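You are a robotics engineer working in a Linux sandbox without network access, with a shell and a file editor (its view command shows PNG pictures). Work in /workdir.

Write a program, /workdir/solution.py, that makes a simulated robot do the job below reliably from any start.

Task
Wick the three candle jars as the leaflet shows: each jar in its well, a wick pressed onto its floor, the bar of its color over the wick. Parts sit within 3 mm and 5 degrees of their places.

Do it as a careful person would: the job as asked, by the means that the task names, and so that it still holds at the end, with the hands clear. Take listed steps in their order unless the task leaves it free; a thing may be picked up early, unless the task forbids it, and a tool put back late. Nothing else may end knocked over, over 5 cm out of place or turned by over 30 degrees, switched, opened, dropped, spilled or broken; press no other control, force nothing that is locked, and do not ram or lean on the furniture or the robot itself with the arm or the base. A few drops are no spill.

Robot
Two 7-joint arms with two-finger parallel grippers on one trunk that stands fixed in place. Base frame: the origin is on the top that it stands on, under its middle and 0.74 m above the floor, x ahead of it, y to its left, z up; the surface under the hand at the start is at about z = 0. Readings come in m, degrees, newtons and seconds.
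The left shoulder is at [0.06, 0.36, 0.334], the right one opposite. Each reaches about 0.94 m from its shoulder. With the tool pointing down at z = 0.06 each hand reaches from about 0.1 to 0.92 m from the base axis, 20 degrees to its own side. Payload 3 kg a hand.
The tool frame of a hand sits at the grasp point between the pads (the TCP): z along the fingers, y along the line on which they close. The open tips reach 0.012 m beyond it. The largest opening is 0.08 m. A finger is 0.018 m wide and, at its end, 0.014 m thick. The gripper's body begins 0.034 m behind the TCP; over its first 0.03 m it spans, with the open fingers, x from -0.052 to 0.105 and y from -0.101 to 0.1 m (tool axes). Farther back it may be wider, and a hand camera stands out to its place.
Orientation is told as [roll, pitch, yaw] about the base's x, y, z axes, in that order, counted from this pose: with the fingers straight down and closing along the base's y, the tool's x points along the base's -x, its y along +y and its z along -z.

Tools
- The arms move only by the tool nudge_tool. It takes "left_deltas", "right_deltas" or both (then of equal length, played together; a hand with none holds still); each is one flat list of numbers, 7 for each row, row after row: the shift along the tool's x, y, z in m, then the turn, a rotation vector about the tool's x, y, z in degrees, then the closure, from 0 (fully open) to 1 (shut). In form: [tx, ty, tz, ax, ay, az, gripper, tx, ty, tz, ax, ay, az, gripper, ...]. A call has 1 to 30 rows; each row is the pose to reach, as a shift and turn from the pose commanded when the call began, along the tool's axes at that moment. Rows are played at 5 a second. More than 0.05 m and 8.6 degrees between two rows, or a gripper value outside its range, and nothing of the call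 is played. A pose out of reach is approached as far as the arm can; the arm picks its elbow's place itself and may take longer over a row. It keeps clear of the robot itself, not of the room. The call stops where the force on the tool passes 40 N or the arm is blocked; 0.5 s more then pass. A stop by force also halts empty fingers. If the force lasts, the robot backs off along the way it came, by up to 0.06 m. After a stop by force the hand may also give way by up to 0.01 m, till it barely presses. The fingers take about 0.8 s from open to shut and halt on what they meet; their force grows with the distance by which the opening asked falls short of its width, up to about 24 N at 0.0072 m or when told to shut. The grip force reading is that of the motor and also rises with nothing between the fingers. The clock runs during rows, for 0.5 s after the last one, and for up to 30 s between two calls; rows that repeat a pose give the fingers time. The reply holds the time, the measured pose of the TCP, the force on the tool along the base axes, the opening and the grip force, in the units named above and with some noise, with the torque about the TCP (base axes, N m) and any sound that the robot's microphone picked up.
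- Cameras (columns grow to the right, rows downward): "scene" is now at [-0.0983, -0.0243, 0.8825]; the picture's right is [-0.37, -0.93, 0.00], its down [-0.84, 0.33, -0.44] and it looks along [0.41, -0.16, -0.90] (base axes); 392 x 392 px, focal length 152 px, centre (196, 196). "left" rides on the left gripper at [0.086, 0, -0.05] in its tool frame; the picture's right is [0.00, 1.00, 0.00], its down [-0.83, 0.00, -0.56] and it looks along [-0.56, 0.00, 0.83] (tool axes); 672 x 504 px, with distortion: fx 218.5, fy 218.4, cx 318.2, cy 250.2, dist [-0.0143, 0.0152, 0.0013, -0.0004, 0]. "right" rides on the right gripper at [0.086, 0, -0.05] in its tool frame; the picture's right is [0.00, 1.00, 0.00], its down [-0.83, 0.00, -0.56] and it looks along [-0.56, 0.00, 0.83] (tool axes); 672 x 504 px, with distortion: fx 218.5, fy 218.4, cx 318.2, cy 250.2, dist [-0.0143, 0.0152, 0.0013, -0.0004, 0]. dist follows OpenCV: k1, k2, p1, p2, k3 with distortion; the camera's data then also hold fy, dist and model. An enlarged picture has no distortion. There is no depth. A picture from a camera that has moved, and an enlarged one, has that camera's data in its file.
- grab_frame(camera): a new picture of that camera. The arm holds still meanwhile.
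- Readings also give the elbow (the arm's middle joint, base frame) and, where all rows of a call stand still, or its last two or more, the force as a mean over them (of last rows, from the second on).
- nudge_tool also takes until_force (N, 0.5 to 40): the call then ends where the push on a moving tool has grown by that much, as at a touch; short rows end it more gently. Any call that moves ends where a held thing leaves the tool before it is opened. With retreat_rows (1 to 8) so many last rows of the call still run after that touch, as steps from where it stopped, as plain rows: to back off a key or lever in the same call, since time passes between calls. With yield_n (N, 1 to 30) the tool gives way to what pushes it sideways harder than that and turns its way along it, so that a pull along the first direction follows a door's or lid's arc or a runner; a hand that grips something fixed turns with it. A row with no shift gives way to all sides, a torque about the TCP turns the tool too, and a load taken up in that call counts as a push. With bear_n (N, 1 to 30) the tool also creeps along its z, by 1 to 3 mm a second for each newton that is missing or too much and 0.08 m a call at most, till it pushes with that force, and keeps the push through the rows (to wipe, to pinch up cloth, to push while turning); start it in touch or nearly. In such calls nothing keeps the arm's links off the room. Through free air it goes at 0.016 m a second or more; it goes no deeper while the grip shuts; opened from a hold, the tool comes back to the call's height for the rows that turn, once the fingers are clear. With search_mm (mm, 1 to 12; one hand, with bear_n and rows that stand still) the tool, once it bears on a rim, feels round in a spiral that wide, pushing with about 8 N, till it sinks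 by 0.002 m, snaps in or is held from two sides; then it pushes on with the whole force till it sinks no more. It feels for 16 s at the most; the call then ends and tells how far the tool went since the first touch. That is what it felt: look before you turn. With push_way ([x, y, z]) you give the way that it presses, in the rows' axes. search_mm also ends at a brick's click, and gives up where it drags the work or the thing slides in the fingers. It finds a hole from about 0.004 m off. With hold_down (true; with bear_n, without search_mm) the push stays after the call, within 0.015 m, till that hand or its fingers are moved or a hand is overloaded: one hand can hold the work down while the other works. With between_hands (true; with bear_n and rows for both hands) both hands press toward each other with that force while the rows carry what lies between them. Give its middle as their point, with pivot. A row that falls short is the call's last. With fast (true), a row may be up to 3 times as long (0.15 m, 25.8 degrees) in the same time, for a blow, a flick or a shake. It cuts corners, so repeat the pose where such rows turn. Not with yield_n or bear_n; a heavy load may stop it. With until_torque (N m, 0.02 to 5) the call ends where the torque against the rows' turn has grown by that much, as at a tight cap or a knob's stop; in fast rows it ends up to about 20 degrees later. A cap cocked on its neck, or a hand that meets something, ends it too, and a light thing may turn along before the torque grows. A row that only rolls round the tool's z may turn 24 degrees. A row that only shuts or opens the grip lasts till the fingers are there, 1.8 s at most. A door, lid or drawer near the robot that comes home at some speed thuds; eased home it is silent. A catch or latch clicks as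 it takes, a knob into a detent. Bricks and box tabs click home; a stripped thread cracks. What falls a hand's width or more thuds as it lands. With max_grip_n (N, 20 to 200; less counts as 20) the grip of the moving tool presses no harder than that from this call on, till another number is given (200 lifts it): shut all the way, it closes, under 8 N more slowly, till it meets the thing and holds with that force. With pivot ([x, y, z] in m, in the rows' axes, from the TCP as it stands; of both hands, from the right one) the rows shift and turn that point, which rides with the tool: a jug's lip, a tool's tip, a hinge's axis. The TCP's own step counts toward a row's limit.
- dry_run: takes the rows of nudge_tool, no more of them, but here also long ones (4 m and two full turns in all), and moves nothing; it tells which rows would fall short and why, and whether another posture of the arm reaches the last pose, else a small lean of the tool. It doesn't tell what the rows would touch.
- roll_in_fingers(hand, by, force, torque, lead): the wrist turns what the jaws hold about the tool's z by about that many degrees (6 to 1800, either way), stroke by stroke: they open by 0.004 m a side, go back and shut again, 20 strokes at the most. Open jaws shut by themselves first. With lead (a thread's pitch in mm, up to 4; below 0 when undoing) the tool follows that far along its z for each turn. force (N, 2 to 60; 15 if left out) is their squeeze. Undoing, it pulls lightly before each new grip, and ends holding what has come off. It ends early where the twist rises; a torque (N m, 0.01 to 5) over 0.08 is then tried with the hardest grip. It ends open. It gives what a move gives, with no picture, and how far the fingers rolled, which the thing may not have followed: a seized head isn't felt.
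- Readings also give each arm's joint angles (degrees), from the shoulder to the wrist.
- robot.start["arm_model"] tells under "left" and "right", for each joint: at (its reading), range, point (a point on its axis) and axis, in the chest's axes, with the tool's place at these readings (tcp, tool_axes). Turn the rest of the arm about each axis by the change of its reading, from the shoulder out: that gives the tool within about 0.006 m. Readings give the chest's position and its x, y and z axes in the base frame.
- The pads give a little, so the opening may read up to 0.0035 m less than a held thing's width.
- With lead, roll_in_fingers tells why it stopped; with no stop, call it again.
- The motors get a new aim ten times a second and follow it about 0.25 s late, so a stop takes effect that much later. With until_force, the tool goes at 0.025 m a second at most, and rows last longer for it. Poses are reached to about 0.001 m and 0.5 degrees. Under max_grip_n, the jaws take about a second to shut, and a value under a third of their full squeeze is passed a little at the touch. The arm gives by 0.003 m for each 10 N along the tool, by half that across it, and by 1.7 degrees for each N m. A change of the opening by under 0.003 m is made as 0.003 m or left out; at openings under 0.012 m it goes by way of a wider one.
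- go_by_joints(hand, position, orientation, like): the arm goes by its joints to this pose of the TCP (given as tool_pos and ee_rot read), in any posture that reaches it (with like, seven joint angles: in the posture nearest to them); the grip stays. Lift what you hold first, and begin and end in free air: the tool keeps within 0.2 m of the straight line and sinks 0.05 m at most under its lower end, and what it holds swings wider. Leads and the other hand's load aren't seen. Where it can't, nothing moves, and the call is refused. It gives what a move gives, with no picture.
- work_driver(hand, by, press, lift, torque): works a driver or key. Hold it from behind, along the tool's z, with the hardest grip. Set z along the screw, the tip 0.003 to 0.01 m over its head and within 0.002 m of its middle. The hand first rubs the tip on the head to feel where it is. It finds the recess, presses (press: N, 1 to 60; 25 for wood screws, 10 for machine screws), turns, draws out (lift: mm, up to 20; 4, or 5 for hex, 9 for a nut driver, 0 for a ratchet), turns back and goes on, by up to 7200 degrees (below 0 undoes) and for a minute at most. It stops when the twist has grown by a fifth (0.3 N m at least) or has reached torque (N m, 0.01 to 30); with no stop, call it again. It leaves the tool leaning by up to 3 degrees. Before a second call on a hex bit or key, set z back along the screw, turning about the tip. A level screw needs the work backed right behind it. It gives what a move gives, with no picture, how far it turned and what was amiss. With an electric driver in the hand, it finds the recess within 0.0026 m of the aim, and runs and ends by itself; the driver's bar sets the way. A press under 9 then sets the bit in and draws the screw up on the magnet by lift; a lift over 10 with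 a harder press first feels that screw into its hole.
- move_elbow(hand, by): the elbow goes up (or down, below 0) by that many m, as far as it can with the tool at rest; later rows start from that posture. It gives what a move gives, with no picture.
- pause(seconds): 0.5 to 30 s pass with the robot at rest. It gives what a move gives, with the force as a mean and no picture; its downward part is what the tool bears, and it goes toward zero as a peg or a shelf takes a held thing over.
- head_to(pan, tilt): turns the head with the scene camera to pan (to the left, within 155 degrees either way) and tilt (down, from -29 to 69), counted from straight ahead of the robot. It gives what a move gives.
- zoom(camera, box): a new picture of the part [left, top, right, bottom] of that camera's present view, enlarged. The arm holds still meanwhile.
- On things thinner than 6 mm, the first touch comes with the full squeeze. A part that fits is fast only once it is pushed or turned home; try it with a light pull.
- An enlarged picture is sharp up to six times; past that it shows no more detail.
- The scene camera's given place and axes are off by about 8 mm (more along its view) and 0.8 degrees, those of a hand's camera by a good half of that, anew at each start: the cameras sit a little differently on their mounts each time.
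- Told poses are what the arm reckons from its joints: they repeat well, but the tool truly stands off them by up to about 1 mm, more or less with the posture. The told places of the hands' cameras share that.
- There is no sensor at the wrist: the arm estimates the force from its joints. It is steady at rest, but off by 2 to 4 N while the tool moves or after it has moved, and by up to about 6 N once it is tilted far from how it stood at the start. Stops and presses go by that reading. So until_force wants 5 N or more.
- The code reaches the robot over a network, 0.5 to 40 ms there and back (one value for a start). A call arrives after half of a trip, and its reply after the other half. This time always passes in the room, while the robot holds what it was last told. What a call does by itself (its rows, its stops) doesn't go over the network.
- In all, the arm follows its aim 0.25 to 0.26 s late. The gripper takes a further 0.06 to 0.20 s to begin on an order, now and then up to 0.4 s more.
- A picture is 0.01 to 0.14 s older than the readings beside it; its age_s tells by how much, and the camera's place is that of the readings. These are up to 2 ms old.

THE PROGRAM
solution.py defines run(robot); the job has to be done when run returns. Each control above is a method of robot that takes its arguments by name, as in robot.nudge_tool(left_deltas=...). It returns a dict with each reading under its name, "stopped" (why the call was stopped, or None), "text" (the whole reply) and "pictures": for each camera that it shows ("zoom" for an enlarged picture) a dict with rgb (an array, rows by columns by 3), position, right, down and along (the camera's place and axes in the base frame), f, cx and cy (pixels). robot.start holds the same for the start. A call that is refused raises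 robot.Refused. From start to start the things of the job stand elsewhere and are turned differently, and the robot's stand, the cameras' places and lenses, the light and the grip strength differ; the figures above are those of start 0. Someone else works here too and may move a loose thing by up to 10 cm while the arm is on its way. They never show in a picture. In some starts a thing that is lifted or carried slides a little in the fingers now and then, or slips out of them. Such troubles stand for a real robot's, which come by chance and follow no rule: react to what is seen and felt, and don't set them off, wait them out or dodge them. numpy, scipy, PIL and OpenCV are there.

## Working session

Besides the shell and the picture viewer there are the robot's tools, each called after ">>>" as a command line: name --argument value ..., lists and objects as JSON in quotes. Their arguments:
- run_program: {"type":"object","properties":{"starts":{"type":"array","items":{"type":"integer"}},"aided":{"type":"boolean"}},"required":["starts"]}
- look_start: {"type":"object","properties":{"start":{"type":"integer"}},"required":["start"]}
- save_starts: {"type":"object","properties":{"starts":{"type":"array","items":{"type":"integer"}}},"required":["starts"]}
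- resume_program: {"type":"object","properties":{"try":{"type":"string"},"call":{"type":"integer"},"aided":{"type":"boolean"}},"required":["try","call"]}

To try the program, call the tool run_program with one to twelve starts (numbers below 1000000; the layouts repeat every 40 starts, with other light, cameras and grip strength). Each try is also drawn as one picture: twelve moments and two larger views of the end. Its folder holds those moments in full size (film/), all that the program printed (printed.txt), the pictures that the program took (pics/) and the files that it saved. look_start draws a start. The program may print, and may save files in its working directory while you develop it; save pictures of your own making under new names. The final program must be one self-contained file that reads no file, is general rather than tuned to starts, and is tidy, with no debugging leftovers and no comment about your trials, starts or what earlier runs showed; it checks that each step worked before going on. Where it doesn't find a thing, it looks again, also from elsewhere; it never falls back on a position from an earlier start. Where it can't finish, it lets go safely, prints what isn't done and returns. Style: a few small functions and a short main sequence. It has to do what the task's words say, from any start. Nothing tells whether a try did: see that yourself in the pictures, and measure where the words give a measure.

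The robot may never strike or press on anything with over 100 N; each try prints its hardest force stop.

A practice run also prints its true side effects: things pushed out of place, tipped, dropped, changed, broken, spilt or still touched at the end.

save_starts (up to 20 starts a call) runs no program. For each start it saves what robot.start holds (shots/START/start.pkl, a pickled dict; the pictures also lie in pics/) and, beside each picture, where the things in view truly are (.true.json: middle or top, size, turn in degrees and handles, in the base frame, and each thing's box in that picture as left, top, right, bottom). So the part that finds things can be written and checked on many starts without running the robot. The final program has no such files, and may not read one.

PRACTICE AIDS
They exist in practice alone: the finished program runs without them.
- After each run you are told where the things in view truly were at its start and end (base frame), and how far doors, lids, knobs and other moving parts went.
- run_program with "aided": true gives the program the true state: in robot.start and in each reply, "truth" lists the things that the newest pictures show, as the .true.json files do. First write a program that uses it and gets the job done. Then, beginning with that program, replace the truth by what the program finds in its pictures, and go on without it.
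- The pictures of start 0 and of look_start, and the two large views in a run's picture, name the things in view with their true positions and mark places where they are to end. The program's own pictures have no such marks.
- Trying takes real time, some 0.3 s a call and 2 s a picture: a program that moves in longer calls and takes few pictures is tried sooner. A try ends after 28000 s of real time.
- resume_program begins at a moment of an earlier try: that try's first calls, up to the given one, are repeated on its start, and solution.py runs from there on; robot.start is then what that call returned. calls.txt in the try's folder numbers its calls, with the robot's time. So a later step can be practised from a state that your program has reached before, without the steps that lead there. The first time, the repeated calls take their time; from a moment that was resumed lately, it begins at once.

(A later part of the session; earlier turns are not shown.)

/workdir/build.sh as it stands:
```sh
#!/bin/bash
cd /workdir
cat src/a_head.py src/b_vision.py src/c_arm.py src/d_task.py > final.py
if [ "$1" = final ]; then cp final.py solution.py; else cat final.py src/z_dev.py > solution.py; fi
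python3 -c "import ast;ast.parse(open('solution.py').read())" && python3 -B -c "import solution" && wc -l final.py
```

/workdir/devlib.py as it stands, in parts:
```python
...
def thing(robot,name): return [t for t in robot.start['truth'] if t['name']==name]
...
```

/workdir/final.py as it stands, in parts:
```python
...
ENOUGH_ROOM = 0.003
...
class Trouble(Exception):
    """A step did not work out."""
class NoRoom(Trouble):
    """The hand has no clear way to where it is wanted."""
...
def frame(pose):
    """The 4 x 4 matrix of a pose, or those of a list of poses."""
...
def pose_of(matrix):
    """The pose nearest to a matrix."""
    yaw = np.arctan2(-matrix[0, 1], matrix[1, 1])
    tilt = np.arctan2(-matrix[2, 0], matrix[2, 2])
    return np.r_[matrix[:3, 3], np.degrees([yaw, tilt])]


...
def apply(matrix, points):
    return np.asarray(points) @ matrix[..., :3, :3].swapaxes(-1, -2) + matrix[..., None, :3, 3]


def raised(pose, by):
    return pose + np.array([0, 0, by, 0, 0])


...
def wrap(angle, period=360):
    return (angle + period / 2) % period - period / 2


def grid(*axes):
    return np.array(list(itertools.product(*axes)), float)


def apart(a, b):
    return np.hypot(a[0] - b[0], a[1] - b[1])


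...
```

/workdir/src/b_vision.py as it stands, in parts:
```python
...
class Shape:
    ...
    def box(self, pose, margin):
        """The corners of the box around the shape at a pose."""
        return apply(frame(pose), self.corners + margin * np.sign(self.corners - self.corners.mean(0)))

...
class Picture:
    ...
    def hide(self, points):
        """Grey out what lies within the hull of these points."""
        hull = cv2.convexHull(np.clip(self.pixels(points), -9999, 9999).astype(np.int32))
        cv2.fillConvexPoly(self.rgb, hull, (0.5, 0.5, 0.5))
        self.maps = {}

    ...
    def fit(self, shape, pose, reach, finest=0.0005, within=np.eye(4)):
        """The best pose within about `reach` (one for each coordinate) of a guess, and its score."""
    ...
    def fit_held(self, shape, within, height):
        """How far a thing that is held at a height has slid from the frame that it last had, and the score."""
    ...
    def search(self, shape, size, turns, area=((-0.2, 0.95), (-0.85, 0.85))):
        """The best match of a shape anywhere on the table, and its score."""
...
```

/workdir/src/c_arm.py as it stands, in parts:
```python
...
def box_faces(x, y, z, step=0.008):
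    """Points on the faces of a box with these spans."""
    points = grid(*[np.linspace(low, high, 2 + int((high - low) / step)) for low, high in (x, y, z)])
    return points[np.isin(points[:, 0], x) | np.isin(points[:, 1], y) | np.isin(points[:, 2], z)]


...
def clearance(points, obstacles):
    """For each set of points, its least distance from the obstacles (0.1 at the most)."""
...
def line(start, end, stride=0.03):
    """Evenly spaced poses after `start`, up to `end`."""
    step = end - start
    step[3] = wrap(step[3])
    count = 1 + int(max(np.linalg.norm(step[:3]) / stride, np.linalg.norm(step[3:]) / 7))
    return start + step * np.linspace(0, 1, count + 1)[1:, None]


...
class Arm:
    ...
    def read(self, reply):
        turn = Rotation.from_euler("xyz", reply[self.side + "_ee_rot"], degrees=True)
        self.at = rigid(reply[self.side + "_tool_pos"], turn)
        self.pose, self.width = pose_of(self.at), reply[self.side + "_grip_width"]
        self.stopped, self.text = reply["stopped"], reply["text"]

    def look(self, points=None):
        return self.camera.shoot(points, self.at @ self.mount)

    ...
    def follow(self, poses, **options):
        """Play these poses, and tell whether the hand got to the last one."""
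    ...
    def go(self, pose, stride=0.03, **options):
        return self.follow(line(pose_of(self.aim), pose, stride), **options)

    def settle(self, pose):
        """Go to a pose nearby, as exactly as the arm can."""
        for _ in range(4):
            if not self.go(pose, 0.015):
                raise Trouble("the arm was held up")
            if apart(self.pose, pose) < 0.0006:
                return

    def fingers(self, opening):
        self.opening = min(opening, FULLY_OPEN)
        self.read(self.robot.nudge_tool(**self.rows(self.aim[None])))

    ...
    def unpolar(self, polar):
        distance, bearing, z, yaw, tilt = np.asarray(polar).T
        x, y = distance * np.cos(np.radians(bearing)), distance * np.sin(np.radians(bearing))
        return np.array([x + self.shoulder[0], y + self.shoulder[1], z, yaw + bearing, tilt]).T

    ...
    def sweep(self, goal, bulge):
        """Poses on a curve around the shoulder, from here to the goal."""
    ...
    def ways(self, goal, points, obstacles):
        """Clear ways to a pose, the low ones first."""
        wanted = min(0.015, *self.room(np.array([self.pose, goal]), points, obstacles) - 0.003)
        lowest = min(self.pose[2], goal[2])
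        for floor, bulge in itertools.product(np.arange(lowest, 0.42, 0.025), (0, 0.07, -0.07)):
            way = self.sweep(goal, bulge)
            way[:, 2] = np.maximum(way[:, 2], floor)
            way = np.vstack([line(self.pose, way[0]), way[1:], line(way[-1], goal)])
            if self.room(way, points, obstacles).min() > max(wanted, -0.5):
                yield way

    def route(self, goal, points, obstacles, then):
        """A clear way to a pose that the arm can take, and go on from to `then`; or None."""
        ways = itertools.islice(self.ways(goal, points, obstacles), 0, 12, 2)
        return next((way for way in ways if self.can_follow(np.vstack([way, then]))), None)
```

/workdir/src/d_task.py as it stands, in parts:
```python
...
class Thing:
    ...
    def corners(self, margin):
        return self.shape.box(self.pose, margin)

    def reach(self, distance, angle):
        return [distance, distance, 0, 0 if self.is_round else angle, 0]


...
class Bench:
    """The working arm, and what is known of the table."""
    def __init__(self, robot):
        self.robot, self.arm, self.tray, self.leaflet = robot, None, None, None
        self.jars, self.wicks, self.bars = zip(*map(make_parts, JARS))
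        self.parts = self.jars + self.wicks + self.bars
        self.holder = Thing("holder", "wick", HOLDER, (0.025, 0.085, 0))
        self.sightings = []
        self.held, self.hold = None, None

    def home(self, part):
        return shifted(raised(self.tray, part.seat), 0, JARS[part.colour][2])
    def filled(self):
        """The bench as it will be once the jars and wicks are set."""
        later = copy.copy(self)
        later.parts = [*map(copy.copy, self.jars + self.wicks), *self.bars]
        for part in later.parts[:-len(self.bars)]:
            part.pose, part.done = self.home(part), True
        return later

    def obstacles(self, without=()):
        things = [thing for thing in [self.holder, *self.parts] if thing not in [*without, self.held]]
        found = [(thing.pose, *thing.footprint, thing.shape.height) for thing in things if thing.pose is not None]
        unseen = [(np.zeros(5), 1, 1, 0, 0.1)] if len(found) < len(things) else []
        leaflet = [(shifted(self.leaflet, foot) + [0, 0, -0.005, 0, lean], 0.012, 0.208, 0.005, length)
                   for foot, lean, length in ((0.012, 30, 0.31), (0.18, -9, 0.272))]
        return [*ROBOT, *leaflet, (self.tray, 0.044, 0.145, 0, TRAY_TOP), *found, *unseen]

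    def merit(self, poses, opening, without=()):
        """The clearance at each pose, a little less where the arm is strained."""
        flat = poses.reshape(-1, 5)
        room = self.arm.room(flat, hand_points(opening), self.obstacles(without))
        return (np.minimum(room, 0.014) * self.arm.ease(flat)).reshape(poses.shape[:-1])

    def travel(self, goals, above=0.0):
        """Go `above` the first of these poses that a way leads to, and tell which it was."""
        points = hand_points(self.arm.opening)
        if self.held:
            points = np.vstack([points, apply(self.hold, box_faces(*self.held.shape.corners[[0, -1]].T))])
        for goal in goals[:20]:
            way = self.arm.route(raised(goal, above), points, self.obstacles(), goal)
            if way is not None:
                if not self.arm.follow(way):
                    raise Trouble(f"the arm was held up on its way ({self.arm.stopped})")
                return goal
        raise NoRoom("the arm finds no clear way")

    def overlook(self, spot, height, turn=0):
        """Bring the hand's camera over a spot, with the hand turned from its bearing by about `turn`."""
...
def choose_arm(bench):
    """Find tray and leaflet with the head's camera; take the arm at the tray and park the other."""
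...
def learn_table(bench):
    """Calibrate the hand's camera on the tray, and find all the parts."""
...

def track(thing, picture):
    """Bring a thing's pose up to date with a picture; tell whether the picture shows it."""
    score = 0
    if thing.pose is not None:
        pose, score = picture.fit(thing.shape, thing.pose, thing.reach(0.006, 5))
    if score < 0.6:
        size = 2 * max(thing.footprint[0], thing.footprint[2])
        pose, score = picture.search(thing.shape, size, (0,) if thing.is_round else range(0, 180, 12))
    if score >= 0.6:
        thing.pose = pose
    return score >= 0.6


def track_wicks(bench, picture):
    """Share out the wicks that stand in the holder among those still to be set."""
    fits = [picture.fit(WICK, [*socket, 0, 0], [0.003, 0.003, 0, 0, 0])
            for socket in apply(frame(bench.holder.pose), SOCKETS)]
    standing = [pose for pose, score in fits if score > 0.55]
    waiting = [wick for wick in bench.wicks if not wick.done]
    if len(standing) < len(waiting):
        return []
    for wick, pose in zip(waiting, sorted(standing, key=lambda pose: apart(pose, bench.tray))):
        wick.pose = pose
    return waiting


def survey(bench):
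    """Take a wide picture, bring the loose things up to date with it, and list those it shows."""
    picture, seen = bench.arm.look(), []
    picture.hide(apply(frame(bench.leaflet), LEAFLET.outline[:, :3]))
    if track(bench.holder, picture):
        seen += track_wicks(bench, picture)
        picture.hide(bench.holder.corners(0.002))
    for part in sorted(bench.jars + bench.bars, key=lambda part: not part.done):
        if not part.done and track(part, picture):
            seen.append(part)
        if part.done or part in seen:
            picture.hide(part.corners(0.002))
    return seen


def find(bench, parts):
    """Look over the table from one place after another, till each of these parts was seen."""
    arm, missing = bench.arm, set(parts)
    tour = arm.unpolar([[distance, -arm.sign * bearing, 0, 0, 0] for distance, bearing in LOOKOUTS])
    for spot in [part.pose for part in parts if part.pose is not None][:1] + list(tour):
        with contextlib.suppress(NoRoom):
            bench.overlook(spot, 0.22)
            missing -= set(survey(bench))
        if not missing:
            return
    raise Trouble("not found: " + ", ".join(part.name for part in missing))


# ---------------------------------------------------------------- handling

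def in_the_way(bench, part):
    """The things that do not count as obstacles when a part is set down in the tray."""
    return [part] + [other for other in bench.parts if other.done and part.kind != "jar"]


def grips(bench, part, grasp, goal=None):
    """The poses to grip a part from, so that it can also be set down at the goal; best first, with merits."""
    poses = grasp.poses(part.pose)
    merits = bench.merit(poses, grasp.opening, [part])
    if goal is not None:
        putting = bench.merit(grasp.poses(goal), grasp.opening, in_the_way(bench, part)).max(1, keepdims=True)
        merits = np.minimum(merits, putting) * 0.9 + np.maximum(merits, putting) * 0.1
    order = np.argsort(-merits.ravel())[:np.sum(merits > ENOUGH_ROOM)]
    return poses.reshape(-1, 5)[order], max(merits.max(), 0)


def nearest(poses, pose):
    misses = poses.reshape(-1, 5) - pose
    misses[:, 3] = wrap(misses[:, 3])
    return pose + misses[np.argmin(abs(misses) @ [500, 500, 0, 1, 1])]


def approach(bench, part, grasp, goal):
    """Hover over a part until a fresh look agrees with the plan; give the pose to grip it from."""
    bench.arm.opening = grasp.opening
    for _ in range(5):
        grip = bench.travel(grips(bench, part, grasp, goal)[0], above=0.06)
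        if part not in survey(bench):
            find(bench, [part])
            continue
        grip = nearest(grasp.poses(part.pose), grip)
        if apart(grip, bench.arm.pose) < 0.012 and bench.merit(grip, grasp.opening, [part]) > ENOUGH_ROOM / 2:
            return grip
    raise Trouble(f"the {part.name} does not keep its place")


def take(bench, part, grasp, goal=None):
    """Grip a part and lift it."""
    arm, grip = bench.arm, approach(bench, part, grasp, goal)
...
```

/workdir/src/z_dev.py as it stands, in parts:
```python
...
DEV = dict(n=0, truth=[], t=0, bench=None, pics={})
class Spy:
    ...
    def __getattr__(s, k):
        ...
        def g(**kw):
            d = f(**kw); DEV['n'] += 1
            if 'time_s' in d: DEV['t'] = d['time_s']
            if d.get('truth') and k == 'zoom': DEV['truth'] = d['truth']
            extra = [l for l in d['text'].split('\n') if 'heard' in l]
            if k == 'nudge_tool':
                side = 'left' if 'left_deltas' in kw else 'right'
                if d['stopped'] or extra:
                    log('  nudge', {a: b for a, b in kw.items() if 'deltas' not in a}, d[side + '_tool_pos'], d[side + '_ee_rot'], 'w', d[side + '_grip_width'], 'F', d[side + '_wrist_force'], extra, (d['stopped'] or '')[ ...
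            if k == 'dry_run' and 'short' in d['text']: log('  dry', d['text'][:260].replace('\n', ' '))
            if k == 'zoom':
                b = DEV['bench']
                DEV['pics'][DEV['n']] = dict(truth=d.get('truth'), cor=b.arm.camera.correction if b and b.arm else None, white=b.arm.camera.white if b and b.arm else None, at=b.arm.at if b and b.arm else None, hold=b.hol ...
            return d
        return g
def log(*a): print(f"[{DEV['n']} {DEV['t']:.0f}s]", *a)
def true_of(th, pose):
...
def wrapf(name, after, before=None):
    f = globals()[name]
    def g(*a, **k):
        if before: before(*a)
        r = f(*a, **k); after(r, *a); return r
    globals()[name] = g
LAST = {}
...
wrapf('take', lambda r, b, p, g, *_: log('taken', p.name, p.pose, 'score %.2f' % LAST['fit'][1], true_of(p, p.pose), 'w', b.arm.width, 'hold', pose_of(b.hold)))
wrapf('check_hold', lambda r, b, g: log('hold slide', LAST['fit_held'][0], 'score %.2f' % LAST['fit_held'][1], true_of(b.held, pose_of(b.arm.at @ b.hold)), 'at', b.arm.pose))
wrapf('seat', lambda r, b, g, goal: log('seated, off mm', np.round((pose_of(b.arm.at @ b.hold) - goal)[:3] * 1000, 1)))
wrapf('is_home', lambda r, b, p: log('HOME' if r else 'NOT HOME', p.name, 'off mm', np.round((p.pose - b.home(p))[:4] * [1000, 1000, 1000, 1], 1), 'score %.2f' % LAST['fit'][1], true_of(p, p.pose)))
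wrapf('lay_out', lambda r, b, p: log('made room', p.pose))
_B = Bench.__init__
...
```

```bash
cd /workdir; python3 - <<'EOF'
p='src/d_task.py'; s=open(p).read()
def between(a,b,new):
    global s
    i=s.index(a); j=s.index(b,i) if b else len(s); s=s[:i]+new+s[j:]
s=s.replace('''        self.held, self.hold = None, None

    def home''','''        self.held, self.grasp, self.hold, self.taken_from = None, None, None, None
        self.least_room = ENOUGH_ROOM

    def holds(self):
        """Whether the fingers stand as wide as the part that they took."""
        return bool(self.held) and -min(0.004, self.grasp.width / 2) < self.arm.width - self.grasp.width < 0.002

    def home''')
between('def track(thing','def track_wicks','''def track(thing, picture):
    """Bring a thing's pose up to date with a picture; tell whether the picture shows it."""
    def confirm(pose, outline):
        if outline > 0.45:
            pose, detail = picture.fit(thing.detail, pose, thing.reach(0.003, 3))
            if (outline + detail) / 2 > (0.6 if thing.is_round else 0.71):
                thing.pose = pose
                return True
        return False

    size, turns = 2 * max(thing.footprint[::2]), (0,) if thing.is_round else range(0, 180, 12)
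    return (thing.pose is not None and confirm(*picture.fit(thing.shape, thing.pose, thing.reach(0.006, 5)))
            or confirm(*picture.search(thing.shape, size, turns)))


''')
between('    standing = [pose for','def survey','''    standing = sorted([pose for pose, score in fits if score > 0.4], key=lambda pose: apart(pose, bench.tray))
    seen = [wick for wick in bench.wicks if not wick.done][:len(standing)]
    for wick, pose in zip(seen, standing):
        wick.pose = pose
    return seen


''')
between('    if track(bench.holder, picture):','def find(','''    for thing in sorted([bench.holder, *bench.jars, *bench.bars], key=lambda thing: not thing.done):
        if not thing.done and track(thing, picture):
            seen += track_wicks(bench, picture) if thing is bench.holder else [thing]
        if thing.pose is not None:
            picture.hide(thing.corners(0.002))
    return seen


''')
between('# ---------------------------------------------------------------- handling',None,'''# ---------------------------------------------------------------- handling

def company(bench, part):
    """The things that the hand may come close to when it sets this part down in the tray."""
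    return [part] + [other for other in bench.parts if other.done and part.kind != "jar"]


def grips(bench, part, grasp, goal=None):
    """The poses to grip a part from, so that it can also be set down at the goal; best first, and the best merit."""
    poses = grasp.poses(part.pose)
    merits = bench.merit(poses, grasp.opening, [part])
    if goal is not None:
        putting = bench.merit(grasp.poses(goal), grasp.opening, company(bench, part)).max(1, keepdims=True)
        merits = np.minimum(merits, putting) * 0.9 + np.maximum(merits, putting) * 0.1
    order = np.argsort(-merits.ravel())[:np.sum(merits > bench.least_room)]
    return poses.reshape(-1, 5)[order], merits.max()


def nearest(poses, pose):
    misses = poses.reshape(-1, 5) - pose
    misses[:, 3] = wrap(misses[:, 3])
    return pose + misses[np.argmin(abs(misses) @ [500, 500, 0, 1, 1])]


def approach(bench, part, grasp, goal):
    """Hover over a part until a fresh look agrees with the plan; give the pose to grip it from."""
    bench.arm.opening = grasp.opening
    for _ in range(3):
        grip = bench.travel(grips(bench, part, grasp, goal)[0], above=0.06)
        if part not in survey(bench):
            find(bench, [part])
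            continue
        grip = nearest(grasp.poses(part.pose), grip)
        if apart(grip, bench.arm.pose) < 0.012 and bench.merit(grip, grasp.opening, [part]) > bench.least_room - 0.002:
            return grip
    raise Trouble(f"the {part.name} does not keep its place")


def take(bench, part, grasp, goal=None):
    """Grip a part and lift it."""
    arm, grip = bench.arm, approach(bench, part, grasp, goal)
    if not (arm.go(raised(grip, 0.05)) and arm.go(grip, 0.01, until_force=7)):
        raise Trouble(f"the hand met something on its way down to the {part.name}")
    pose, score = arm.look(part.corners(0.008)).fit(part.detail, part.pose, part.reach(0.002, 3), 0.0003)
    if score < 0.55 or apart(pose, part.pose) > 0.004:
        raise Trouble(f"the {part.name} is not between the fingers")
    grip = nearest(grasp.poses(pose), grip)
    arm.settle(grip)
    arm.fingers(0)
    pose[3] = grip[3] + (0 if part.is_round else 90 * round((pose[3] - grip[3]) / 90))
    bench.held, bench.grasp, bench.taken_from, part.pose = part, grasp, pose, pose
    bench.hold = np.linalg.inv(arm.at) @ frame(pose)
    bench.hold[1, 3] = 0
    check_grip(bench)
    arm.go(raised(grip, 0.03), 0.015)
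    check_grip(bench)


def check_grip(bench):
    bench.held.pose = pose_of(bench.arm.at @ bench.hold)
    if not bench.holds():
        raise Trouble(f"the {bench.held.name} is not in the fingers")


def check_hold(bench):
    """See how the held part sits in the fingers now."""
    check_grip(bench)
    part, within = bench.held, bench.arm.at @ bench.hold
    slide, score = bench.arm.look(part.corners(0.012)).fit_held(part.detail, within, bench.grasp.height)
    if score < 0.5:
        raise Trouble(f"the {part.name} is not to be seen in the fingers")
    bench.hold = bench.hold @ frame(slide)


def holding_at(bench, goal, height=0.0):
    """The hand's pose that has the held part at a height over the goal."""
    return pose_of(frame(raised(goal, height)) @ np.linalg.inv(bench.hold))


def carry(bench, goal, height):
    """Bring the held part over its goal; give the pose that it is to have there."""
    goals = goal + grid([0], [0], [0], range(0, 360, 15 if bench.held.is_round else 180), [0])
    hands = np.array([holding_at(bench, pose) for pose in goals])
    merits = bench.merit(hands, bench.grasp.opening, company(bench, bench.held))
    hand = bench.travel(hands[np.argsort(-merits)[:np.sum(merits > bench.least_room - ENOUGH_ROOM)]], above=height)
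    check_grip(bench)
    return goals[np.argmin(abs(hands - hand).sum(1))]


def touch_down(bench, goal):
    """Lower the held part till it is felt to stand; give its height over the goal."""
    arm = bench.arm
    if arm.go(holding_at(bench, goal, 0.004), 0.004, until_force=7):
        arm.go(holding_at(bench, goal, -0.008), 0.0015, until_force=6)
    check_grip(bench)
    return bench.held.pose[2] - goal[2]


def press(arm):
    """Press a wick that touches the floor, until its tab is heard to take."""
    for force in (10, 15, 22):
        if "snap" not in arm.text:
            arm.go(raised(arm.pose, -0.008), 0.0015, until_force=force)
    return "snap" in arm.text


def seat(bench, goal):
    """Line the held part up with its seat and lower it in."""
    arm, part = bench.arm, bench.held
    close = 0.014 if part.kind == "wick" else part.entry + 0.005
    for _ in range(3):
        check_hold(bench)
        arm.go(holding_at(bench, goal, part.entry + 0.01))
        arm.go(holding_at(bench, goal, close), 0.01, until_force=6)
        check_hold(bench)
        arm.settle(holding_at(bench, goal, close))
        height = touch_down(bench, goal)
        if height < 0.012 and press(arm) if part.kind == "wick" else height < 0.004:
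            return
        arm.go(holding_at(bench, goal, part.entry + 0.014))
    raise Trouble(f"the {part.name} does not go home")


def let_go(bench, rise):
    bench.arm.fingers(max(bench.arm.opening, bench.arm.width + 0.013) if bench.held else bench.arm.opening)
    bench.held = None
    bench.arm.go(raised(bench.arm.pose, rise), 0.015)


def is_home(bench, part):
    """Whether a close picture shows the part within its tolerance."""
    home = bench.home(part)
    pose, score = bench.arm.look(part.shape.box(home, 0.01)).fit(part.detail, home, part.reach(0.002, 3), 0.0003)
    if score > 0.6 and apart(pose, home) < 0.003 and abs(pose[3] - home[3]) < 5:
        part.pose, part.done = pose, True
    return part.done


def set_part(bench, part):
    """Take a part, seat it in the tray and see that it is there."""
    home = bench.home(part)
    take(bench, part, part.grasps[0], home)
    seat(bench, carry(bench, home, part.entry + 0.016))
    let_go(bench, part.entry + 0.012 if part.kind == "bar" else 0.05)
    if not is_home(bench, part):
        raise Trouble(f"the {part.name} is not in its place")


def free_spots(bench, part):
    """Poses on the open table where the fingers can get at a part with ease, nearest first."""
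    arm, later, grasp = bench.arm, bench.filled(), part.grasps[0]
    spots = arm.unpolar(grid(np.arange(0.3, 0.56, 0.035), np.arange(-30, 90, 6) * -arm.sign, [0], [-45, 0, 45], [0]))
    room = clearance(apply(frame(spots), box_faces(*part.shape.corners[[0, -1]].T)), bench.obstacles([part]))
    for spot in sorted(spots[room > 0.035], key=lambda spot: apart(spot, part.pose)):
        if later.merit(grasp.poses(spot)[0], grasp.opening, [part]).max() > 0.011:
            yield spot


def put_down(bench, spots):
    """Stand the held part on the first of these spots that a way leads to."""
    part = bench.held
    for spot in itertools.islice(spots, 40):
        with contextlib.suppress(NoRoom):
            goal = carry(bench, spot, 0.03)
            touch_down(bench, goal)
            part.pose = goal
            return let_go(bench, 0.06)
    raise Trouble(f"there is no room to put the {part.name} down")


def lay_out(bench, bar):
    """Take a hemmed-in bar any way that there is room for, and lay it down in the open."""
    for grasp in sorted(bar.grasps[1:], key=lambda grasp: -grips(bench, bar, grasp)[1] / (1 + len(grasp.turns) / 50)):
        with contextlib.suppress(NoRoom):
            take(bench, bar, grasp)
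            return put_down(bench, free_spots(bench, bar))
    raise NoRoom(f"there is no room to take the {bar.name}")


def recover(bench):
    """After a mishap: put back what is still in the fingers, and get the hand clear."""
    if bench.holds():
        try:
            return put_down(bench, itertools.chain([bench.taken_from], free_spots(bench, bench.held)))
        except Trouble:
            if bench.holds():
                bench.arm.go(raised(bench.arm.pose, -0.2), 0.004, until_force=6)
    if bench.held:
        bench.held.pose = bench.held.pose * [1, 1, 0, 1, 0]
    let_go(bench, 0.06)


def free_hemmed_bars(bench):
    """Lay out the bars that could hardly be taken once the tray is filled."""
    for bar in bench.bars:
        now, later = (max(grips(state, bar, grasp)[1] for grasp in bar.grasps) for state in (bench, bench.filled()))
        if later < 0.007 and now > later + 0.001:
            try:
                lay_out(bench, bar)
            except Trouble:
                recover(bench)


def attempt(bench, part):
    """One try at a part; where the hand has no room for it, make room or ask for less."""
    try:
        set_part(bench, part)
        bench.least_room = ENOUGH_ROOM
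    except NoRoom:
        recover(bench)
        with contextlib.suppress(NoRoom):
            if part.kind == "bar":
                return lay_out(bench, part)
        bench.least_room = max(bench.least_room - 0.002, -ENOUGH_ROOM)


def set_all(bench, parts):
    """Bring each of these parts to its place, with fresh tries after a mishap."""
    def ease(part):
        return min(grips(bench, part, part.grasps[0], bench.home(part))[1], 0.007)

    for _ in range(16):
        waiting = [part for part in parts if not part.done]
        if not waiting:
            return
        part = max(waiting, key=ease) if parts is bench.jars else waiting[0]
        try:
            attempt(bench, part)
        except Trouble as trouble:
            print(f"Trying again: {trouble}.")
            recover(bench)
            if part.kind == "wick" or apart(part.pose, bench.home(part)) > 0.03 or not is_home(bench, part):
                find(bench, [part])
    raise Trouble("too many mishaps")


def run(robot):
    bench = Bench(robot)
    try:
        choose_arm(bench)
        learn_table(bench)
        free_hemmed_bars(bench)
        for parts in (bench.jars, bench.wicks, bench.bars):
            set_all(bench, parts)
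        bench.overlook(bench.tray, 0.25)
        print("All three jars are wicked.")
    except (Trouble, robot.Refused) as trouble:
        print(f"Stopped: {trouble}. Not done:", ", ".join(part.name for part in bench.parts if not part.done))
        if bench.arm:
            recover(bench)
''')
s=s.replace('''                if not self.arm.follow(way):
                    raise''','''                if not self.arm.follow(way):
                    if self.held:
                        self.held.pose = pose_of(self.arm.at @ self.hold)
                    raise''')
open(p,'w').write(s)
p='src/c_arm.py'; s=open(p).read()
between('        wanted = min(0.015','    def route','''        at_ends = self.room(np.array([self.pose, goal]), points, obstacles).min() - 0.003
        floors = np.arange(min(self.pose[2], goal[2]), 0.42, 0.025)
        for wanted, floor, bulge in itertools.product((0.015, ENOUGH_ROOM), floors, (0, 0.07, -0.07)):
            way = self.sweep(goal, bulge)
            way[:, 2] = np.maximum(way[:, 2], floor)
            way = np.vstack([line(self.pose, way[0]), way[1:], line(way[-1], goal)])
            if self.room(way, points, obstacles).min() > max(min(wanted, at_ends), -0.5):
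                yield way

''')
open(p,'w').write(s)
p='src/z_dev.py'; s=open(p).read()
s=s.replace('''def log(*a): print(f"[{DEV['n']} {DEV['t']:.0f}s]", *a)''','''_print = print
def log(*a):
    with open('log.txt', 'a') as f: _print(f"[{DEV['n']} {DEV['t']:.0f}s]", *a, file=f)
def print(*a): log(*a); _print(*a)''')
s=s.replace("wrapf('check_hold', lambda r, b, g:","wrapf('check_hold', lambda r, b:").replace("lambda r, b, g, goal: log('seated","lambda r, b, goal: log('seated")
s=s.replace("(d['stopped'] or '')[:110]","(d['stopped'] or '').split('): ')[-1][:40]").replace("d['text'][:260]","d['text'][:200]")
s=s.replace("'off mm', np.round((p.pose - b.home(p))","'off mm', np.round((LAST['fit'][0] - b.home(p))")
s=s.replace("wrapf('lay_out',","wrapf('put_down', lambda r, b, p: log('put down'))\nwrapf('attempt', lambda r, b, p: p.done or log('attempt open', p.name, b.least_room))\nwrapf('lay_out',")
open(p,'w').write(s)
EOF
./build.sh
```

```text
998 final.py
```

>>> run_program --starts '[43,44,45,46,49,50,51,52,53,36,20,23]' --aided true

```text
start 43: the program ran to its end; ended at 276 s after 231 calls; force stops 0; side effects: none; picture: runs/015_start43/film.png
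truly, at the start (base frame, m): orange candle jar middle [0.212, 0.02, 0.023], turned -103.0 degrees; orange centering bar middle [0.685, -0.305, 0.008], turned 45.0 degrees; green candle jar middle [0.387, -0.266, 0.029], turned -71.0 degrees; green centering bar middle [0.489, -0.25, 0.008], turned -45.0 degrees; blue candle jar middle [0.278, -0.095, 0.035], turned -97.0 degrees; blue centering bar middle [0.309, -0.498, 0.008], turned 77.0 degrees; wick middle [0.557, -0.359, 0.052], turned -41.0 degrees; wick middle [0.598, -0.395, 0.052], turned -41.0 degrees; wick middle [0.64, -0.432, 0.052], turned -41.0 degrees; leaflet middle [0.564, -0.032, 0.133], turned -57.0 degrees; wick holder middle [0.598, -0.395, 0.007], turned -41.0 degrees
truly, at the end (base frame, m): orange candle jar middle [0.239, -0.221, 0.033], turned -133.0 degrees; orange centering bar middle [0.238, -0.221, 0.057], turned 135.0 degrees; green candle jar middle [0.302, -0.284, 0.039], turned -101.0 degrees; green centering bar middle [0.302, -0.285, 0.069], turned -45.0 degrees; blue candle jar middle [0.371, -0.353, 0.045], turned -142.0 degrees; blue centering bar middle [0.371, -0.353, 0.081], turned 135.0 degrees; wick middle [0.239, -0.221, 0.063], turned -56.0 degrees; wick middle [0.302, -0.284, 0.063], turned -71.0 degrees; wick middle [0.371, -0.353, 0.063], turned -41.0 degrees; leaflet middle [0.564, -0.032, 0.133], turned -57.0 degrees; wick holder middle [0.598, -0.395, 0.007], turned -41.0 degrees
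All three jars are wicked.

start 44: the program ran to its end; ended at 25 s after 20 calls; force stops 0; side effects: none; picture: runs/015_start44/film.png
truly, at the start (base frame, m): orange candle jar middle [0.333, -0.169, 0.023], turned 60.0 degrees; orange centering bar middle [0.655, -0.487, 0.008], turned -135.0 degrees; green candle jar middle [0.132, -0.06, 0.029], turned -6.0 degrees; green centering bar middle [0.274, -0.414, 0.008], turned -133.0 degrees; blue candle jar middle [0.38, -0.26, 0.035], turned -29.0 degrees; blue centering bar middle [0.597, -0.555, 0.008], turned 69.0 degrees; wick middle [0.543, -0.34, 0.052], turned -62.0 degrees; wick middle [0.569, -0.388, 0.052], turned -62.0 degrees; wick middle [0.595, -0.437, 0.052], turned -62.0 degrees; leaflet middle [0.552, -0.02, 0.133], turned -29.0 degrees; wick holder middle [0.569, -0.388, 0.007], turned -62.0 degrees
truly, at the end (base frame, m): orange candle jar middle [0.333, -0.169, 0.023], turned 60.0 degrees; orange centering bar middle [0.655, -0.487, 0.008], turned -135.0 degrees; green candle jar middle [0.132, -0.06, 0.029], turned -6.0 degrees; green centering bar middle [0.274, -0.414, 0.008], turned -133.0 degrees; blue candle jar middle [0.38, -0.26, 0.035], turned -29.0 degrees; blue centering bar middle [0.597, -0.555, 0.008], turned 69.0 degrees; wick middle [0.543, -0.34, 0.052], turned -62.0 degrees; wick middle [0.569, -0.388, 0.052], turned -62.0 degrees; wick middle [0.595, -0.437, 0.052], turned -62.0 degrees; leaflet middle [0.552, -0.02, 0.133], turned -29.0 degrees; wick holder middle [0.569, -0.388, 0.007], turned -62.0 degrees
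Stopped: the tray's screws could not be measured. Not done: orange jar, green jar, blue jar, orange wick, green wick, blue wick, orange bar, green bar, blue bar

start 45: the program ran to its end; ended at 437 s after 415 calls; force stops 0; side effects: none; picture: runs/015_start45/film.png
truly, at the start (base frame, m): orange candle jar middle [0.293, -0.169, 0.023], turned -9.0 degrees; orange centering bar middle [0.367, -0.452, 0.008], turned -86.0 degrees; green candle jar middle [0.16, 0.022, 0.029], turned -85.0 degrees; green centering bar middle [0.574, -0.366, 0.008], turned 19.0 degrees; blue candle jar middle [0.393, -0.244, 0.035], turned 109.0 degrees; blue centering bar middle [0.512, -0.29, 0.008], turned -76.0 degrees; wick middle [0.433, -0.338, 0.052], turned -45.0 degrees; wick middle [0.472, -0.377, 0.052], turned -45.0 degrees; wick middle [0.511, -0.416, 0.052], turned -45.0 degrees; leaflet middle [0.465, 0.024, 0.133], turned -36.0 degrees; wick holder middle [0.472, -0.377, 0.007], turned -45.0 degrees
truly, at the end (base frame, m): orange candle jar middle [0.293, -0.169, 0.023], turned -9.0 degrees; orange centering bar middle [0.367, -0.452, 0.008], turned -86.0 degrees; green candle jar middle [0.237, -0.199, 0.053], turned -35.0 degrees; green centering bar middle [0.574, -0.366, 0.008], turned 19.0 degrees; blue candle jar middle [0.393, -0.244, 0.035], turned 109.0 degrees; blue centering bar middle [0.512, -0.29, 0.008], turned -76.0 degrees; wick middle [0.433, -0.338, 0.052], turned -45.0 degrees; wick middle [0.472, -0.377, 0.052], turned -45.0 degrees; wick middle [0.511, -0.416, 0.052], turned -45.0 degrees; leaflet middle [0.465, 0.024, 0.133], turned -36.0 degrees; wick holder middle [0.472, -0.377, 0.007], turned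 -45.0 degrees
Trying again: the arm was held up on its way (stopped in row 11 (right hand): the held thing left the tool; the commanded pose is now the measured one).
Trying again: the green jar does not keep its place.
Trying again: the green jar does not keep its place.
Trying again: the green jar does not keep its place.
Trying again: the green jar does not keep its place.
Trying again: the green jar does not keep its place.
Trying again: the green jar does not keep its place.
Trying again: the green jar does not keep its place.
Trying again: the green jar does not keep its place.
Trying again: the green jar does not keep its place.
Trying again: the green jar does not keep its place.
Trying again: the green jar does not keep its place.
Trying again: the green jar does not keep its place.
Trying again: the green jar does not keep its place.
Trying again: the green jar does not keep its place.
Trying again: the green jar does not keep its place.
Stopped: too many mishaps. Not done: orange jar, green jar, blue jar, orange wick, green wick, blue wick, orange bar, green bar, blue bar

start 46: the program ran to its end; ended at 341 s after 332 calls; force stops 0; side effects: none; picture: runs/015_start46/film.png
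truly, at the start (base frame, m): orange candle jar middle [0.375, 0.181, 0.023], turned 17.0 degrees; orange centering bar middle [0.055, -0.15, 0.008], turned 50.0 degrees; green candle jar middle [0.488, 0.271, 0.029], turned -95.0 degrees; green centering bar middle [0.209, -0.151, 0.008], turned 63.0 degrees; blue candle jar middle [0.307, 0.493, 0.035], turned 79.0 degrees; blue centering bar middle [0.26, 0.073, 0.008], turned -107.0 degrees; leaflet middle [0.609, 0.1, 0.133], turned -121.0 degrees; wick holder middle [0.161, -0.042, 0.007], turned -143.0 degrees
truly, at the end (base frame, m): orange candle jar middle [0.345, 0.328, 0.033], turned 32.0 degrees; orange centering bar middle [0.344, 0.327, 0.057], turned 45.0 degrees; green candle jar middle [0.28, 0.264, 0.039], turned -80.0 degrees; green centering bar middle [0.281, 0.264, 0.069], turned 45.0 degrees; blue candle jar middle [0.212, 0.195, 0.045], turned -11.0 degrees; blue centering bar middle [0.213, 0.195, 0.081], turned -135.0 degrees; wick middle [0.345, 0.328, 0.063], turned -82.0 degrees; wick middle [0.28, 0.264, 0.063], turned -113.0 degrees; wick middle [0.212, 0.195, 0.063], turned -113.0 degrees; leaflet middle [0.609, 0.1, 0.133], turned -121.0 degrees; wick holder middle [0.161, -0.042, 0.007], turned -143.0 degrees
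All three jars are wicked.

start 49: the program ran to its end; ended at 290 s after 248 calls; force stops 0; side effects: none; picture: runs/015_start49/film.png
truly, at the start (base frame, m): orange candle jar middle [0.343, -0.195, 0.023], turned 17.0 degrees; orange centering bar middle [0.463, -0.295, 0.008], turned -71.0 degrees; green candle jar middle [0.232, -0.067, 0.029], turned -84.0 degrees; green centering bar middle [0.515, -0.23, 0.008], turned -90.0 degrees; blue candle jar middle [0.154, 0.112, 0.035], turned 85.0 degrees; blue centering bar middle [0.622, -0.423, 0.008], turned -8.0 degrees; wick middle [0.498, -0.434, 0.052], turned -41.0 degrees; wick middle [0.54, -0.471, 0.052], turned -41.0 degrees; wick middle [0.581, -0.507, 0.052], turned -41.0 degrees; leaflet middle [0.554, -0.022, 0.133], turned -37.0 degrees; wick holder middle [0.54, -0.471, 0.007], turned -41.0 degrees
truly, at the end (base frame, m): orange candle jar middle [0.239, -0.221, 0.033], turned 32.0 degrees; orange centering bar middle [0.239, -0.221, 0.057], turned -45.0 degrees; green candle jar middle [0.303, -0.285, 0.039], turned -129.0 degrees; green centering bar middle [0.302, -0.285, 0.069], turned -45.0 degrees; blue candle jar middle [0.37, -0.354, 0.045], turned 11.0 degrees; blue centering bar middle [0.371, -0.354, 0.081], turned -45.0 degrees; wick middle [0.239, -0.221, 0.063], turned -41.0 degrees; wick middle [0.303, -0.285, 0.063], turned -71.0 degrees; wick middle [0.37, -0.354, 0.063], turned -27.0 degrees; leaflet middle [0.554, -0.022, 0.133], turned -37.0 degrees; wick holder middle [0.54, -0.471, 0.007], turned -41.0 degrees
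All three jars are wicked.

start 50: the program ran to its end; ended at 316 s after 256 calls; force stops 0; side effects: none; picture: runs/015_start50/film.png
truly, at the start (base frame, m): orange candle jar middle [0.338, -0.114, 0.023], turned 15.0 degrees; orange centering bar middle [0.547, -0.328, 0.008], turned 62.0 degrees; green candle jar middle [0.257, 0.077, 0.029], turned -177.0 degrees; green centering bar middle [0.697, -0.562, 0.008], turned 100.0 degrees; blue candle jar middle [0.378, -0.207, 0.035], turned -44.0 degrees; blue centering bar middle [0.366, -0.504, 0.008], turned 25.0 degrees; wick middle [0.543, -0.449, 0.052], turned -74.0 degrees; wick middle [0.558, -0.501, 0.052], turned -74.0 degrees; wick middle [0.573, -0.554, 0.052], turned -74.0 degrees; leaflet middle [0.569, -0.064, 0.133], turned -29.0 degrees; wick holder middle [0.558, -0.501, 0.007], turned -74.0 degrees
truly, at the end (base frame, m): orange candle jar middle [0.238, -0.221, 0.033], turned 0.0 degrees; orange centering bar middle [0.239, -0.221, 0.057], turned -45.0 degrees; green candle jar middle [0.302, -0.284, 0.039], turned 123.0 degrees; green centering bar middle [0.302, -0.285, 0.069], turned 135.0 degrees; blue candle jar middle [0.37, -0.354, 0.045], turned -74.0 degrees; blue centering bar middle [0.37, -0.354, 0.081], turned 135.0 degrees; wick middle [0.238, -0.221, 0.063], turned -44.0 degrees; wick middle [0.302, -0.284, 0.063], turned -74.0 degrees; wick middle [0.37, -0.354, 0.063], turned -59.0 degrees; leaflet middle [0.569, -0.064, 0.133], turned -29.0 degrees; wick holder middle [0.558, -0.501, 0.007], turned -74.0 degrees
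All three jars are wicked.

start 51: the program ran to its end; ended at 302 s after 259 calls; force stops 0; side effects: none; picture: runs/015_start51/film.png
truly, at the start (base frame, m): orange candle jar middle [0.175, 0.04, 0.023], turned -59.0 degrees; orange centering bar middle [0.492, -0.288, 0.008], turned 141.0 degrees; green candle jar middle [0.318, -0.128, 0.029], turned -58.0 degrees; green centering bar middle [0.461, -0.223, 0.008], turned -141.0 degrees; blue candle jar middle [0.218, -0.083, 0.035], turned 144.0 degrees; blue centering bar middle [0.399, -0.55, 0.008], turned 104.0 degrees; wick middle [0.533, -0.376, 0.052], turned -27.0 degrees; wick middle [0.582, -0.401, 0.052], turned -27.0 degrees; wick middle [0.631, -0.426, 0.052], turned -27.0 degrees; leaflet middle [0.597, -0.097, 0.133], turned -40.0 degrees; wick holder middle [0.582, -0.401, 0.007], turned -27.0 degrees
truly, at the end (base frame, m): orange candle jar middle [0.239, -0.222, 0.033], turned -89.0 degrees; orange centering bar middle [0.239, -0.221, 0.057], turned 135.0 degrees; green candle jar middle [0.303, -0.285, 0.039], turned -87.0 degrees; green centering bar middle [0.302, -0.284, 0.069], turned -45.0 degrees; blue candle jar middle [0.371, -0.354, 0.045], turned 84.0 degrees; blue centering bar middle [0.371, -0.353, 0.081], turned 135.0 degrees; wick middle [0.239, -0.222, 0.063], turned -41.0 degrees; wick middle [0.303, -0.285, 0.063], turned -72.0 degrees; wick middle [0.371, -0.354, 0.063], turned -27.0 degrees; leaflet middle [0.597, -0.097, 0.133], turned -40.0 degrees; wick holder middle [0.582, -0.401, 0.007], turned -27.0 degrees
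All three jars are wicked.

start 52: the program ran to its end; ended at 175 s after 160 calls; force stops 0; side effects: none; picture: runs/015_start52/film.png
truly, at the start (base frame, m): orange candle jar middle [0.513, 0.329, 0.023], turned -156.0 degrees; orange centering bar middle [0.312, 0.064, 0.008], turned 29.0 degrees; green candle jar middle [0.415, 0.253, 0.029], turned -46.0 degrees; green centering bar middle [0.047, 0.174, 0.008], turned 147.0 degrees; blue candle jar middle [0.403, 0.443, 0.035], turned -74.0 degrees; blue centering bar middle [0.373, 0.179, 0.008], turned -26.0 degrees; leaflet middle [0.598, 0.102, 0.133], turned -147.0 degrees
truly, at the end (base frame, m): orange candle jar middle [0.345, 0.327, 0.033], turned -142.0 degrees; orange centering bar middle [0.312, 0.064, 0.008], turned 29.0 degrees; green candle jar middle [0.281, 0.264, 0.039], turned -32.0 degrees; green centering bar middle [0.047, 0.174, 0.008], turned 147.0 degrees; blue candle jar middle [0.375, 0.51, 0.029], turned -157.0 degrees; blue centering bar middle [0.373, 0.179, 0.008], turned -26.0 degrees; wick middle [0.226, 0.026, 0.052], turned -145.0 degrees; wick middle [0.181, -0.005, 0.052], turned -145.0 degrees; wick middle [0.136, -0.036, 0.052], turned -145.0 degrees; wick holder middle [0.181, -0.005, 0.007], turned -145.0 degrees
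Trying again: the arm was held up on its way (stopped in row 5 (left hand): the held thing left the tool; the commanded pose is now the measured one).
Stopped: not found: blue jar. Not done: blue jar, orange wick, green wick, blue wick, orange bar, green bar, blue bar

start 53: the program ran to its end; ended at 760 s after 766 calls; force stops 0; side effects: none; picture: runs/015_start53/film.png
truly, at the start (base frame, m): orange candle jar middle [0.503, 0.439, 0.023], turned 32.0 degrees; orange centering bar middle [0.288, -0.164, 0.008], turned -28.0 degrees; green candle jar middle [0.444, 0.386, 0.029], turned 24.0 degrees; green centering bar middle [0.322, 0.123, 0.008], turned 24.0 degrees; blue candle jar middle [0.498, 0.291, 0.035], turned -45.0 degrees; blue centering bar middle [0.104, 0.021, 0.008], turned 99.0 degrees; leaflet middle [0.525, 0.034, 0.133], turned -142.0 degrees
truly, at the end (base frame, m): orange candle jar middle [0.344, 0.327, 0.033], turned 17.0 degrees; orange centering bar middle [0.281, -0.139, 0.008], turned -21.0 degrees; green candle jar middle [0.281, 0.264, 0.039], turned -35.0 degrees; green centering bar middle [0.322, 0.123, 0.008], turned 24.0 degrees; blue candle jar middle [0.211, 0.195, 0.045], turned -91.0 degrees; blue centering bar middle [0.104, 0.021, 0.008], turned 99.0 degrees; wick middle [0.344, 0.327, 0.063], turned -97.0 degrees; wick middle [0.281, 0.264, 0.063], turned -111.0 degrees; wick middle [0.211, 0.195, 0.063], turned -110.0 degrees; wick holder middle [0.193, -0.02, 0.007], turned -141.0 degrees; leaflet middle [0.525, 0.034, 0.133], turned -142.0 degrees
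Stopped: too many mishaps. Not done: orange bar, green bar, blue bar

start 36: the program ran to its end; ended at 254 s after 219 calls; force stops 0; side effects: none; picture: runs/015_start36/film.png
truly, at the start (base frame, m): orange candle jar middle [0.178, -0.133, 0.023], turned -154.0 degrees; orange centering bar middle [0.734, -0.229, 0.008], turned 60.0 degrees; green candle jar middle [0.118, -0.045, 0.029], turned 63.0 degrees; green centering bar middle [0.411, -0.232, 0.008], turned 76.0 degrees; blue candle jar middle [0.346, -0.117, 0.035], turned -175.0 degrees; blue centering bar middle [0.661, -0.444, 0.008], turned -156.0 degrees; wick middle [0.435, -0.497, 0.052], turned -30.0 degrees; wick middle [0.483, -0.524, 0.052], turned -30.0 degrees; wick middle [0.53, -0.551, 0.052], turned -30.0 degrees; leaflet middle [0.547, -0.056, 0.133], turned -44.0 degrees; wick holder middle [0.483, -0.524, 0.007], turned -30.0 degrees
truly, at the end (base frame, m): orange candle jar middle [0.238, -0.221, 0.033], turned 160.0 degrees; orange centering bar middle [0.734, -0.229, 0.008], turned 60.0 degrees; green candle jar middle [0.303, -0.284, 0.039], turned 78.0 degrees; green centering bar middle [0.456, -0.307, 0.008], turned 27.0 degrees; blue candle jar middle [0.371, -0.353, 0.045], turned 147.0 degrees; blue centering bar middle [0.661, -0.444, 0.008], turned -156.0 degrees; wick middle [0.238, -0.221, 0.063], turned -44.0 degrees; wick middle [0.303, -0.284, 0.063], turned -74.0 degrees; wick middle [0.371, -0.353, 0.063], turned -15.0 degrees
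Trying again: the blue jar is not in the fingers.
Stopped: too many mishaps. Not done: orange bar, green bar, blue bar

start 20: the program ran to its end; ended at 284 s after 253 calls; force stops 0; side effects: none; picture: runs/015_start20/film.png
truly, at the start (base frame, m): orange candle jar middle [0.24, -0.064, 0.023], turned 56.0 degrees; orange centering bar middle [0.655, -0.284, 0.008], turned -133.0 degrees; green candle jar middle [0.399, -0.15, 0.029], turned 2.0 degrees; green centering bar middle [0.205, -0.331, 0.008], turned 167.0 degrees; blue candle jar middle [0.174, 0.12, 0.035], turned 131.0 degrees; blue centering bar middle [0.436, -0.494, 0.008], turned -145.0 degrees; wick middle [0.467, -0.225, 0.052], turned -63.0 degrees; wick middle [0.492, -0.275, 0.052], turned -63.0 degrees; wick middle [0.517, -0.324, 0.052], turned -63.0 degrees; leaflet middle [0.484, 0.015, 0.133], turned -47.0 degrees; wick holder middle [0.492, -0.275, 0.007], turned -63.0 degrees
truly, at the end (base frame, m): orange candle jar middle [0.168, -0.151, 0.033], turned 56.0 degrees; orange centering bar middle [0.168, -0.151, 0.057], turned -45.0 degrees; green candle jar middle [0.231, -0.215, 0.039], turned -16.0 degrees; green centering bar middle [0.205, -0.331, 0.008], turned 167.0 degrees; blue candle jar middle [0.301, -0.283, 0.045], turned 86.0 degrees; blue centering bar middle [0.436, -0.494, 0.008], turned -145.0 degrees; wick middle [0.168, -0.151, 0.063], turned -33.0 degrees; wick middle [0.231, -0.215, 0.063], turned -48.0 degrees; wick middle [0.301, -0.283, 0.063], turned -48.0 degrees
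Trying again: the arm was held up on its way (stopped in row 5 (right hand): the held thing left the tool; the commanded pose is now the measured one).
Stopped: too many mishaps. Not done: green bar, blue bar

start 23: the program ran to its end; ended at 517 s after 466 calls; force stops 0; side effects: none; picture: runs/015_start23/film.png
truly, at the start (base frame, m): orange candle jar middle [0.326, 0.444, 0.023], turned -34.0 degrees; orange centering bar middle [0.086, 0.154, 0.008], turned -121.0 degrees; green candle jar middle [0.498, 0.39, 0.029], turned -138.0 degrees; green centering bar middle [0.242, -0.15, 0.008], turned 34.0 degrees; blue candle jar middle [0.476, 0.243, 0.035], turned 138.0 degrees; blue centering bar middle [0.378, 0.106, 0.008], turned 54.0 degrees; leaflet middle [0.616, 0.102, 0.133], turned -126.0 degrees
truly, at the end (base frame, m): orange candle jar middle [0.344, 0.327, 0.033], turned -94.0 degrees; orange centering bar middle [0.086, 0.154, 0.008], turned -121.0 degrees; green candle jar middle [0.281, 0.263, 0.039], turned -137.0 degrees; green centering bar middle [0.242, -0.15, 0.008], turned 34.0 degrees; blue candle jar middle [0.212, 0.194, 0.045], turned 94.0 degrees; blue centering bar middle [0.378, 0.106, 0.008], turned 54.0 degrees; wick middle [0.344, 0.327, 0.063], turned -109.0 degrees; wick middle [0.281, 0.263, 0.063], turned -139.0 degrees; wick middle [0.151, 0.071, 0.052], turned -170.0 degrees; wick holder middle [0.205, 0.081, 0.007], turned -170.0 degrees
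Trying again: the blue wick does not keep its place.
Trying again: the blue wick does not keep its place.
Trying again: the blue wick does not keep its place.
Trying again: the blue wick does not keep its place.
Trying again: the blue wick does not keep its place.
Trying again: the blue wick does not keep its place.
Trying again: the blue wick does not keep its place.
Trying again: the blue wick does not keep its place.
Trying again: the blue wick does not keep its place.
Trying again: the blue wick does not keep its place.
Trying again: the blue wick does not keep its place.
Trying again: the blue wick does not keep its place.
Trying again: the blue wick does not keep its place.
Trying again: the blue wick does not keep its place.
Stopped: too many mishaps. Not done: blue wick, orange bar, green bar, blue bar
```

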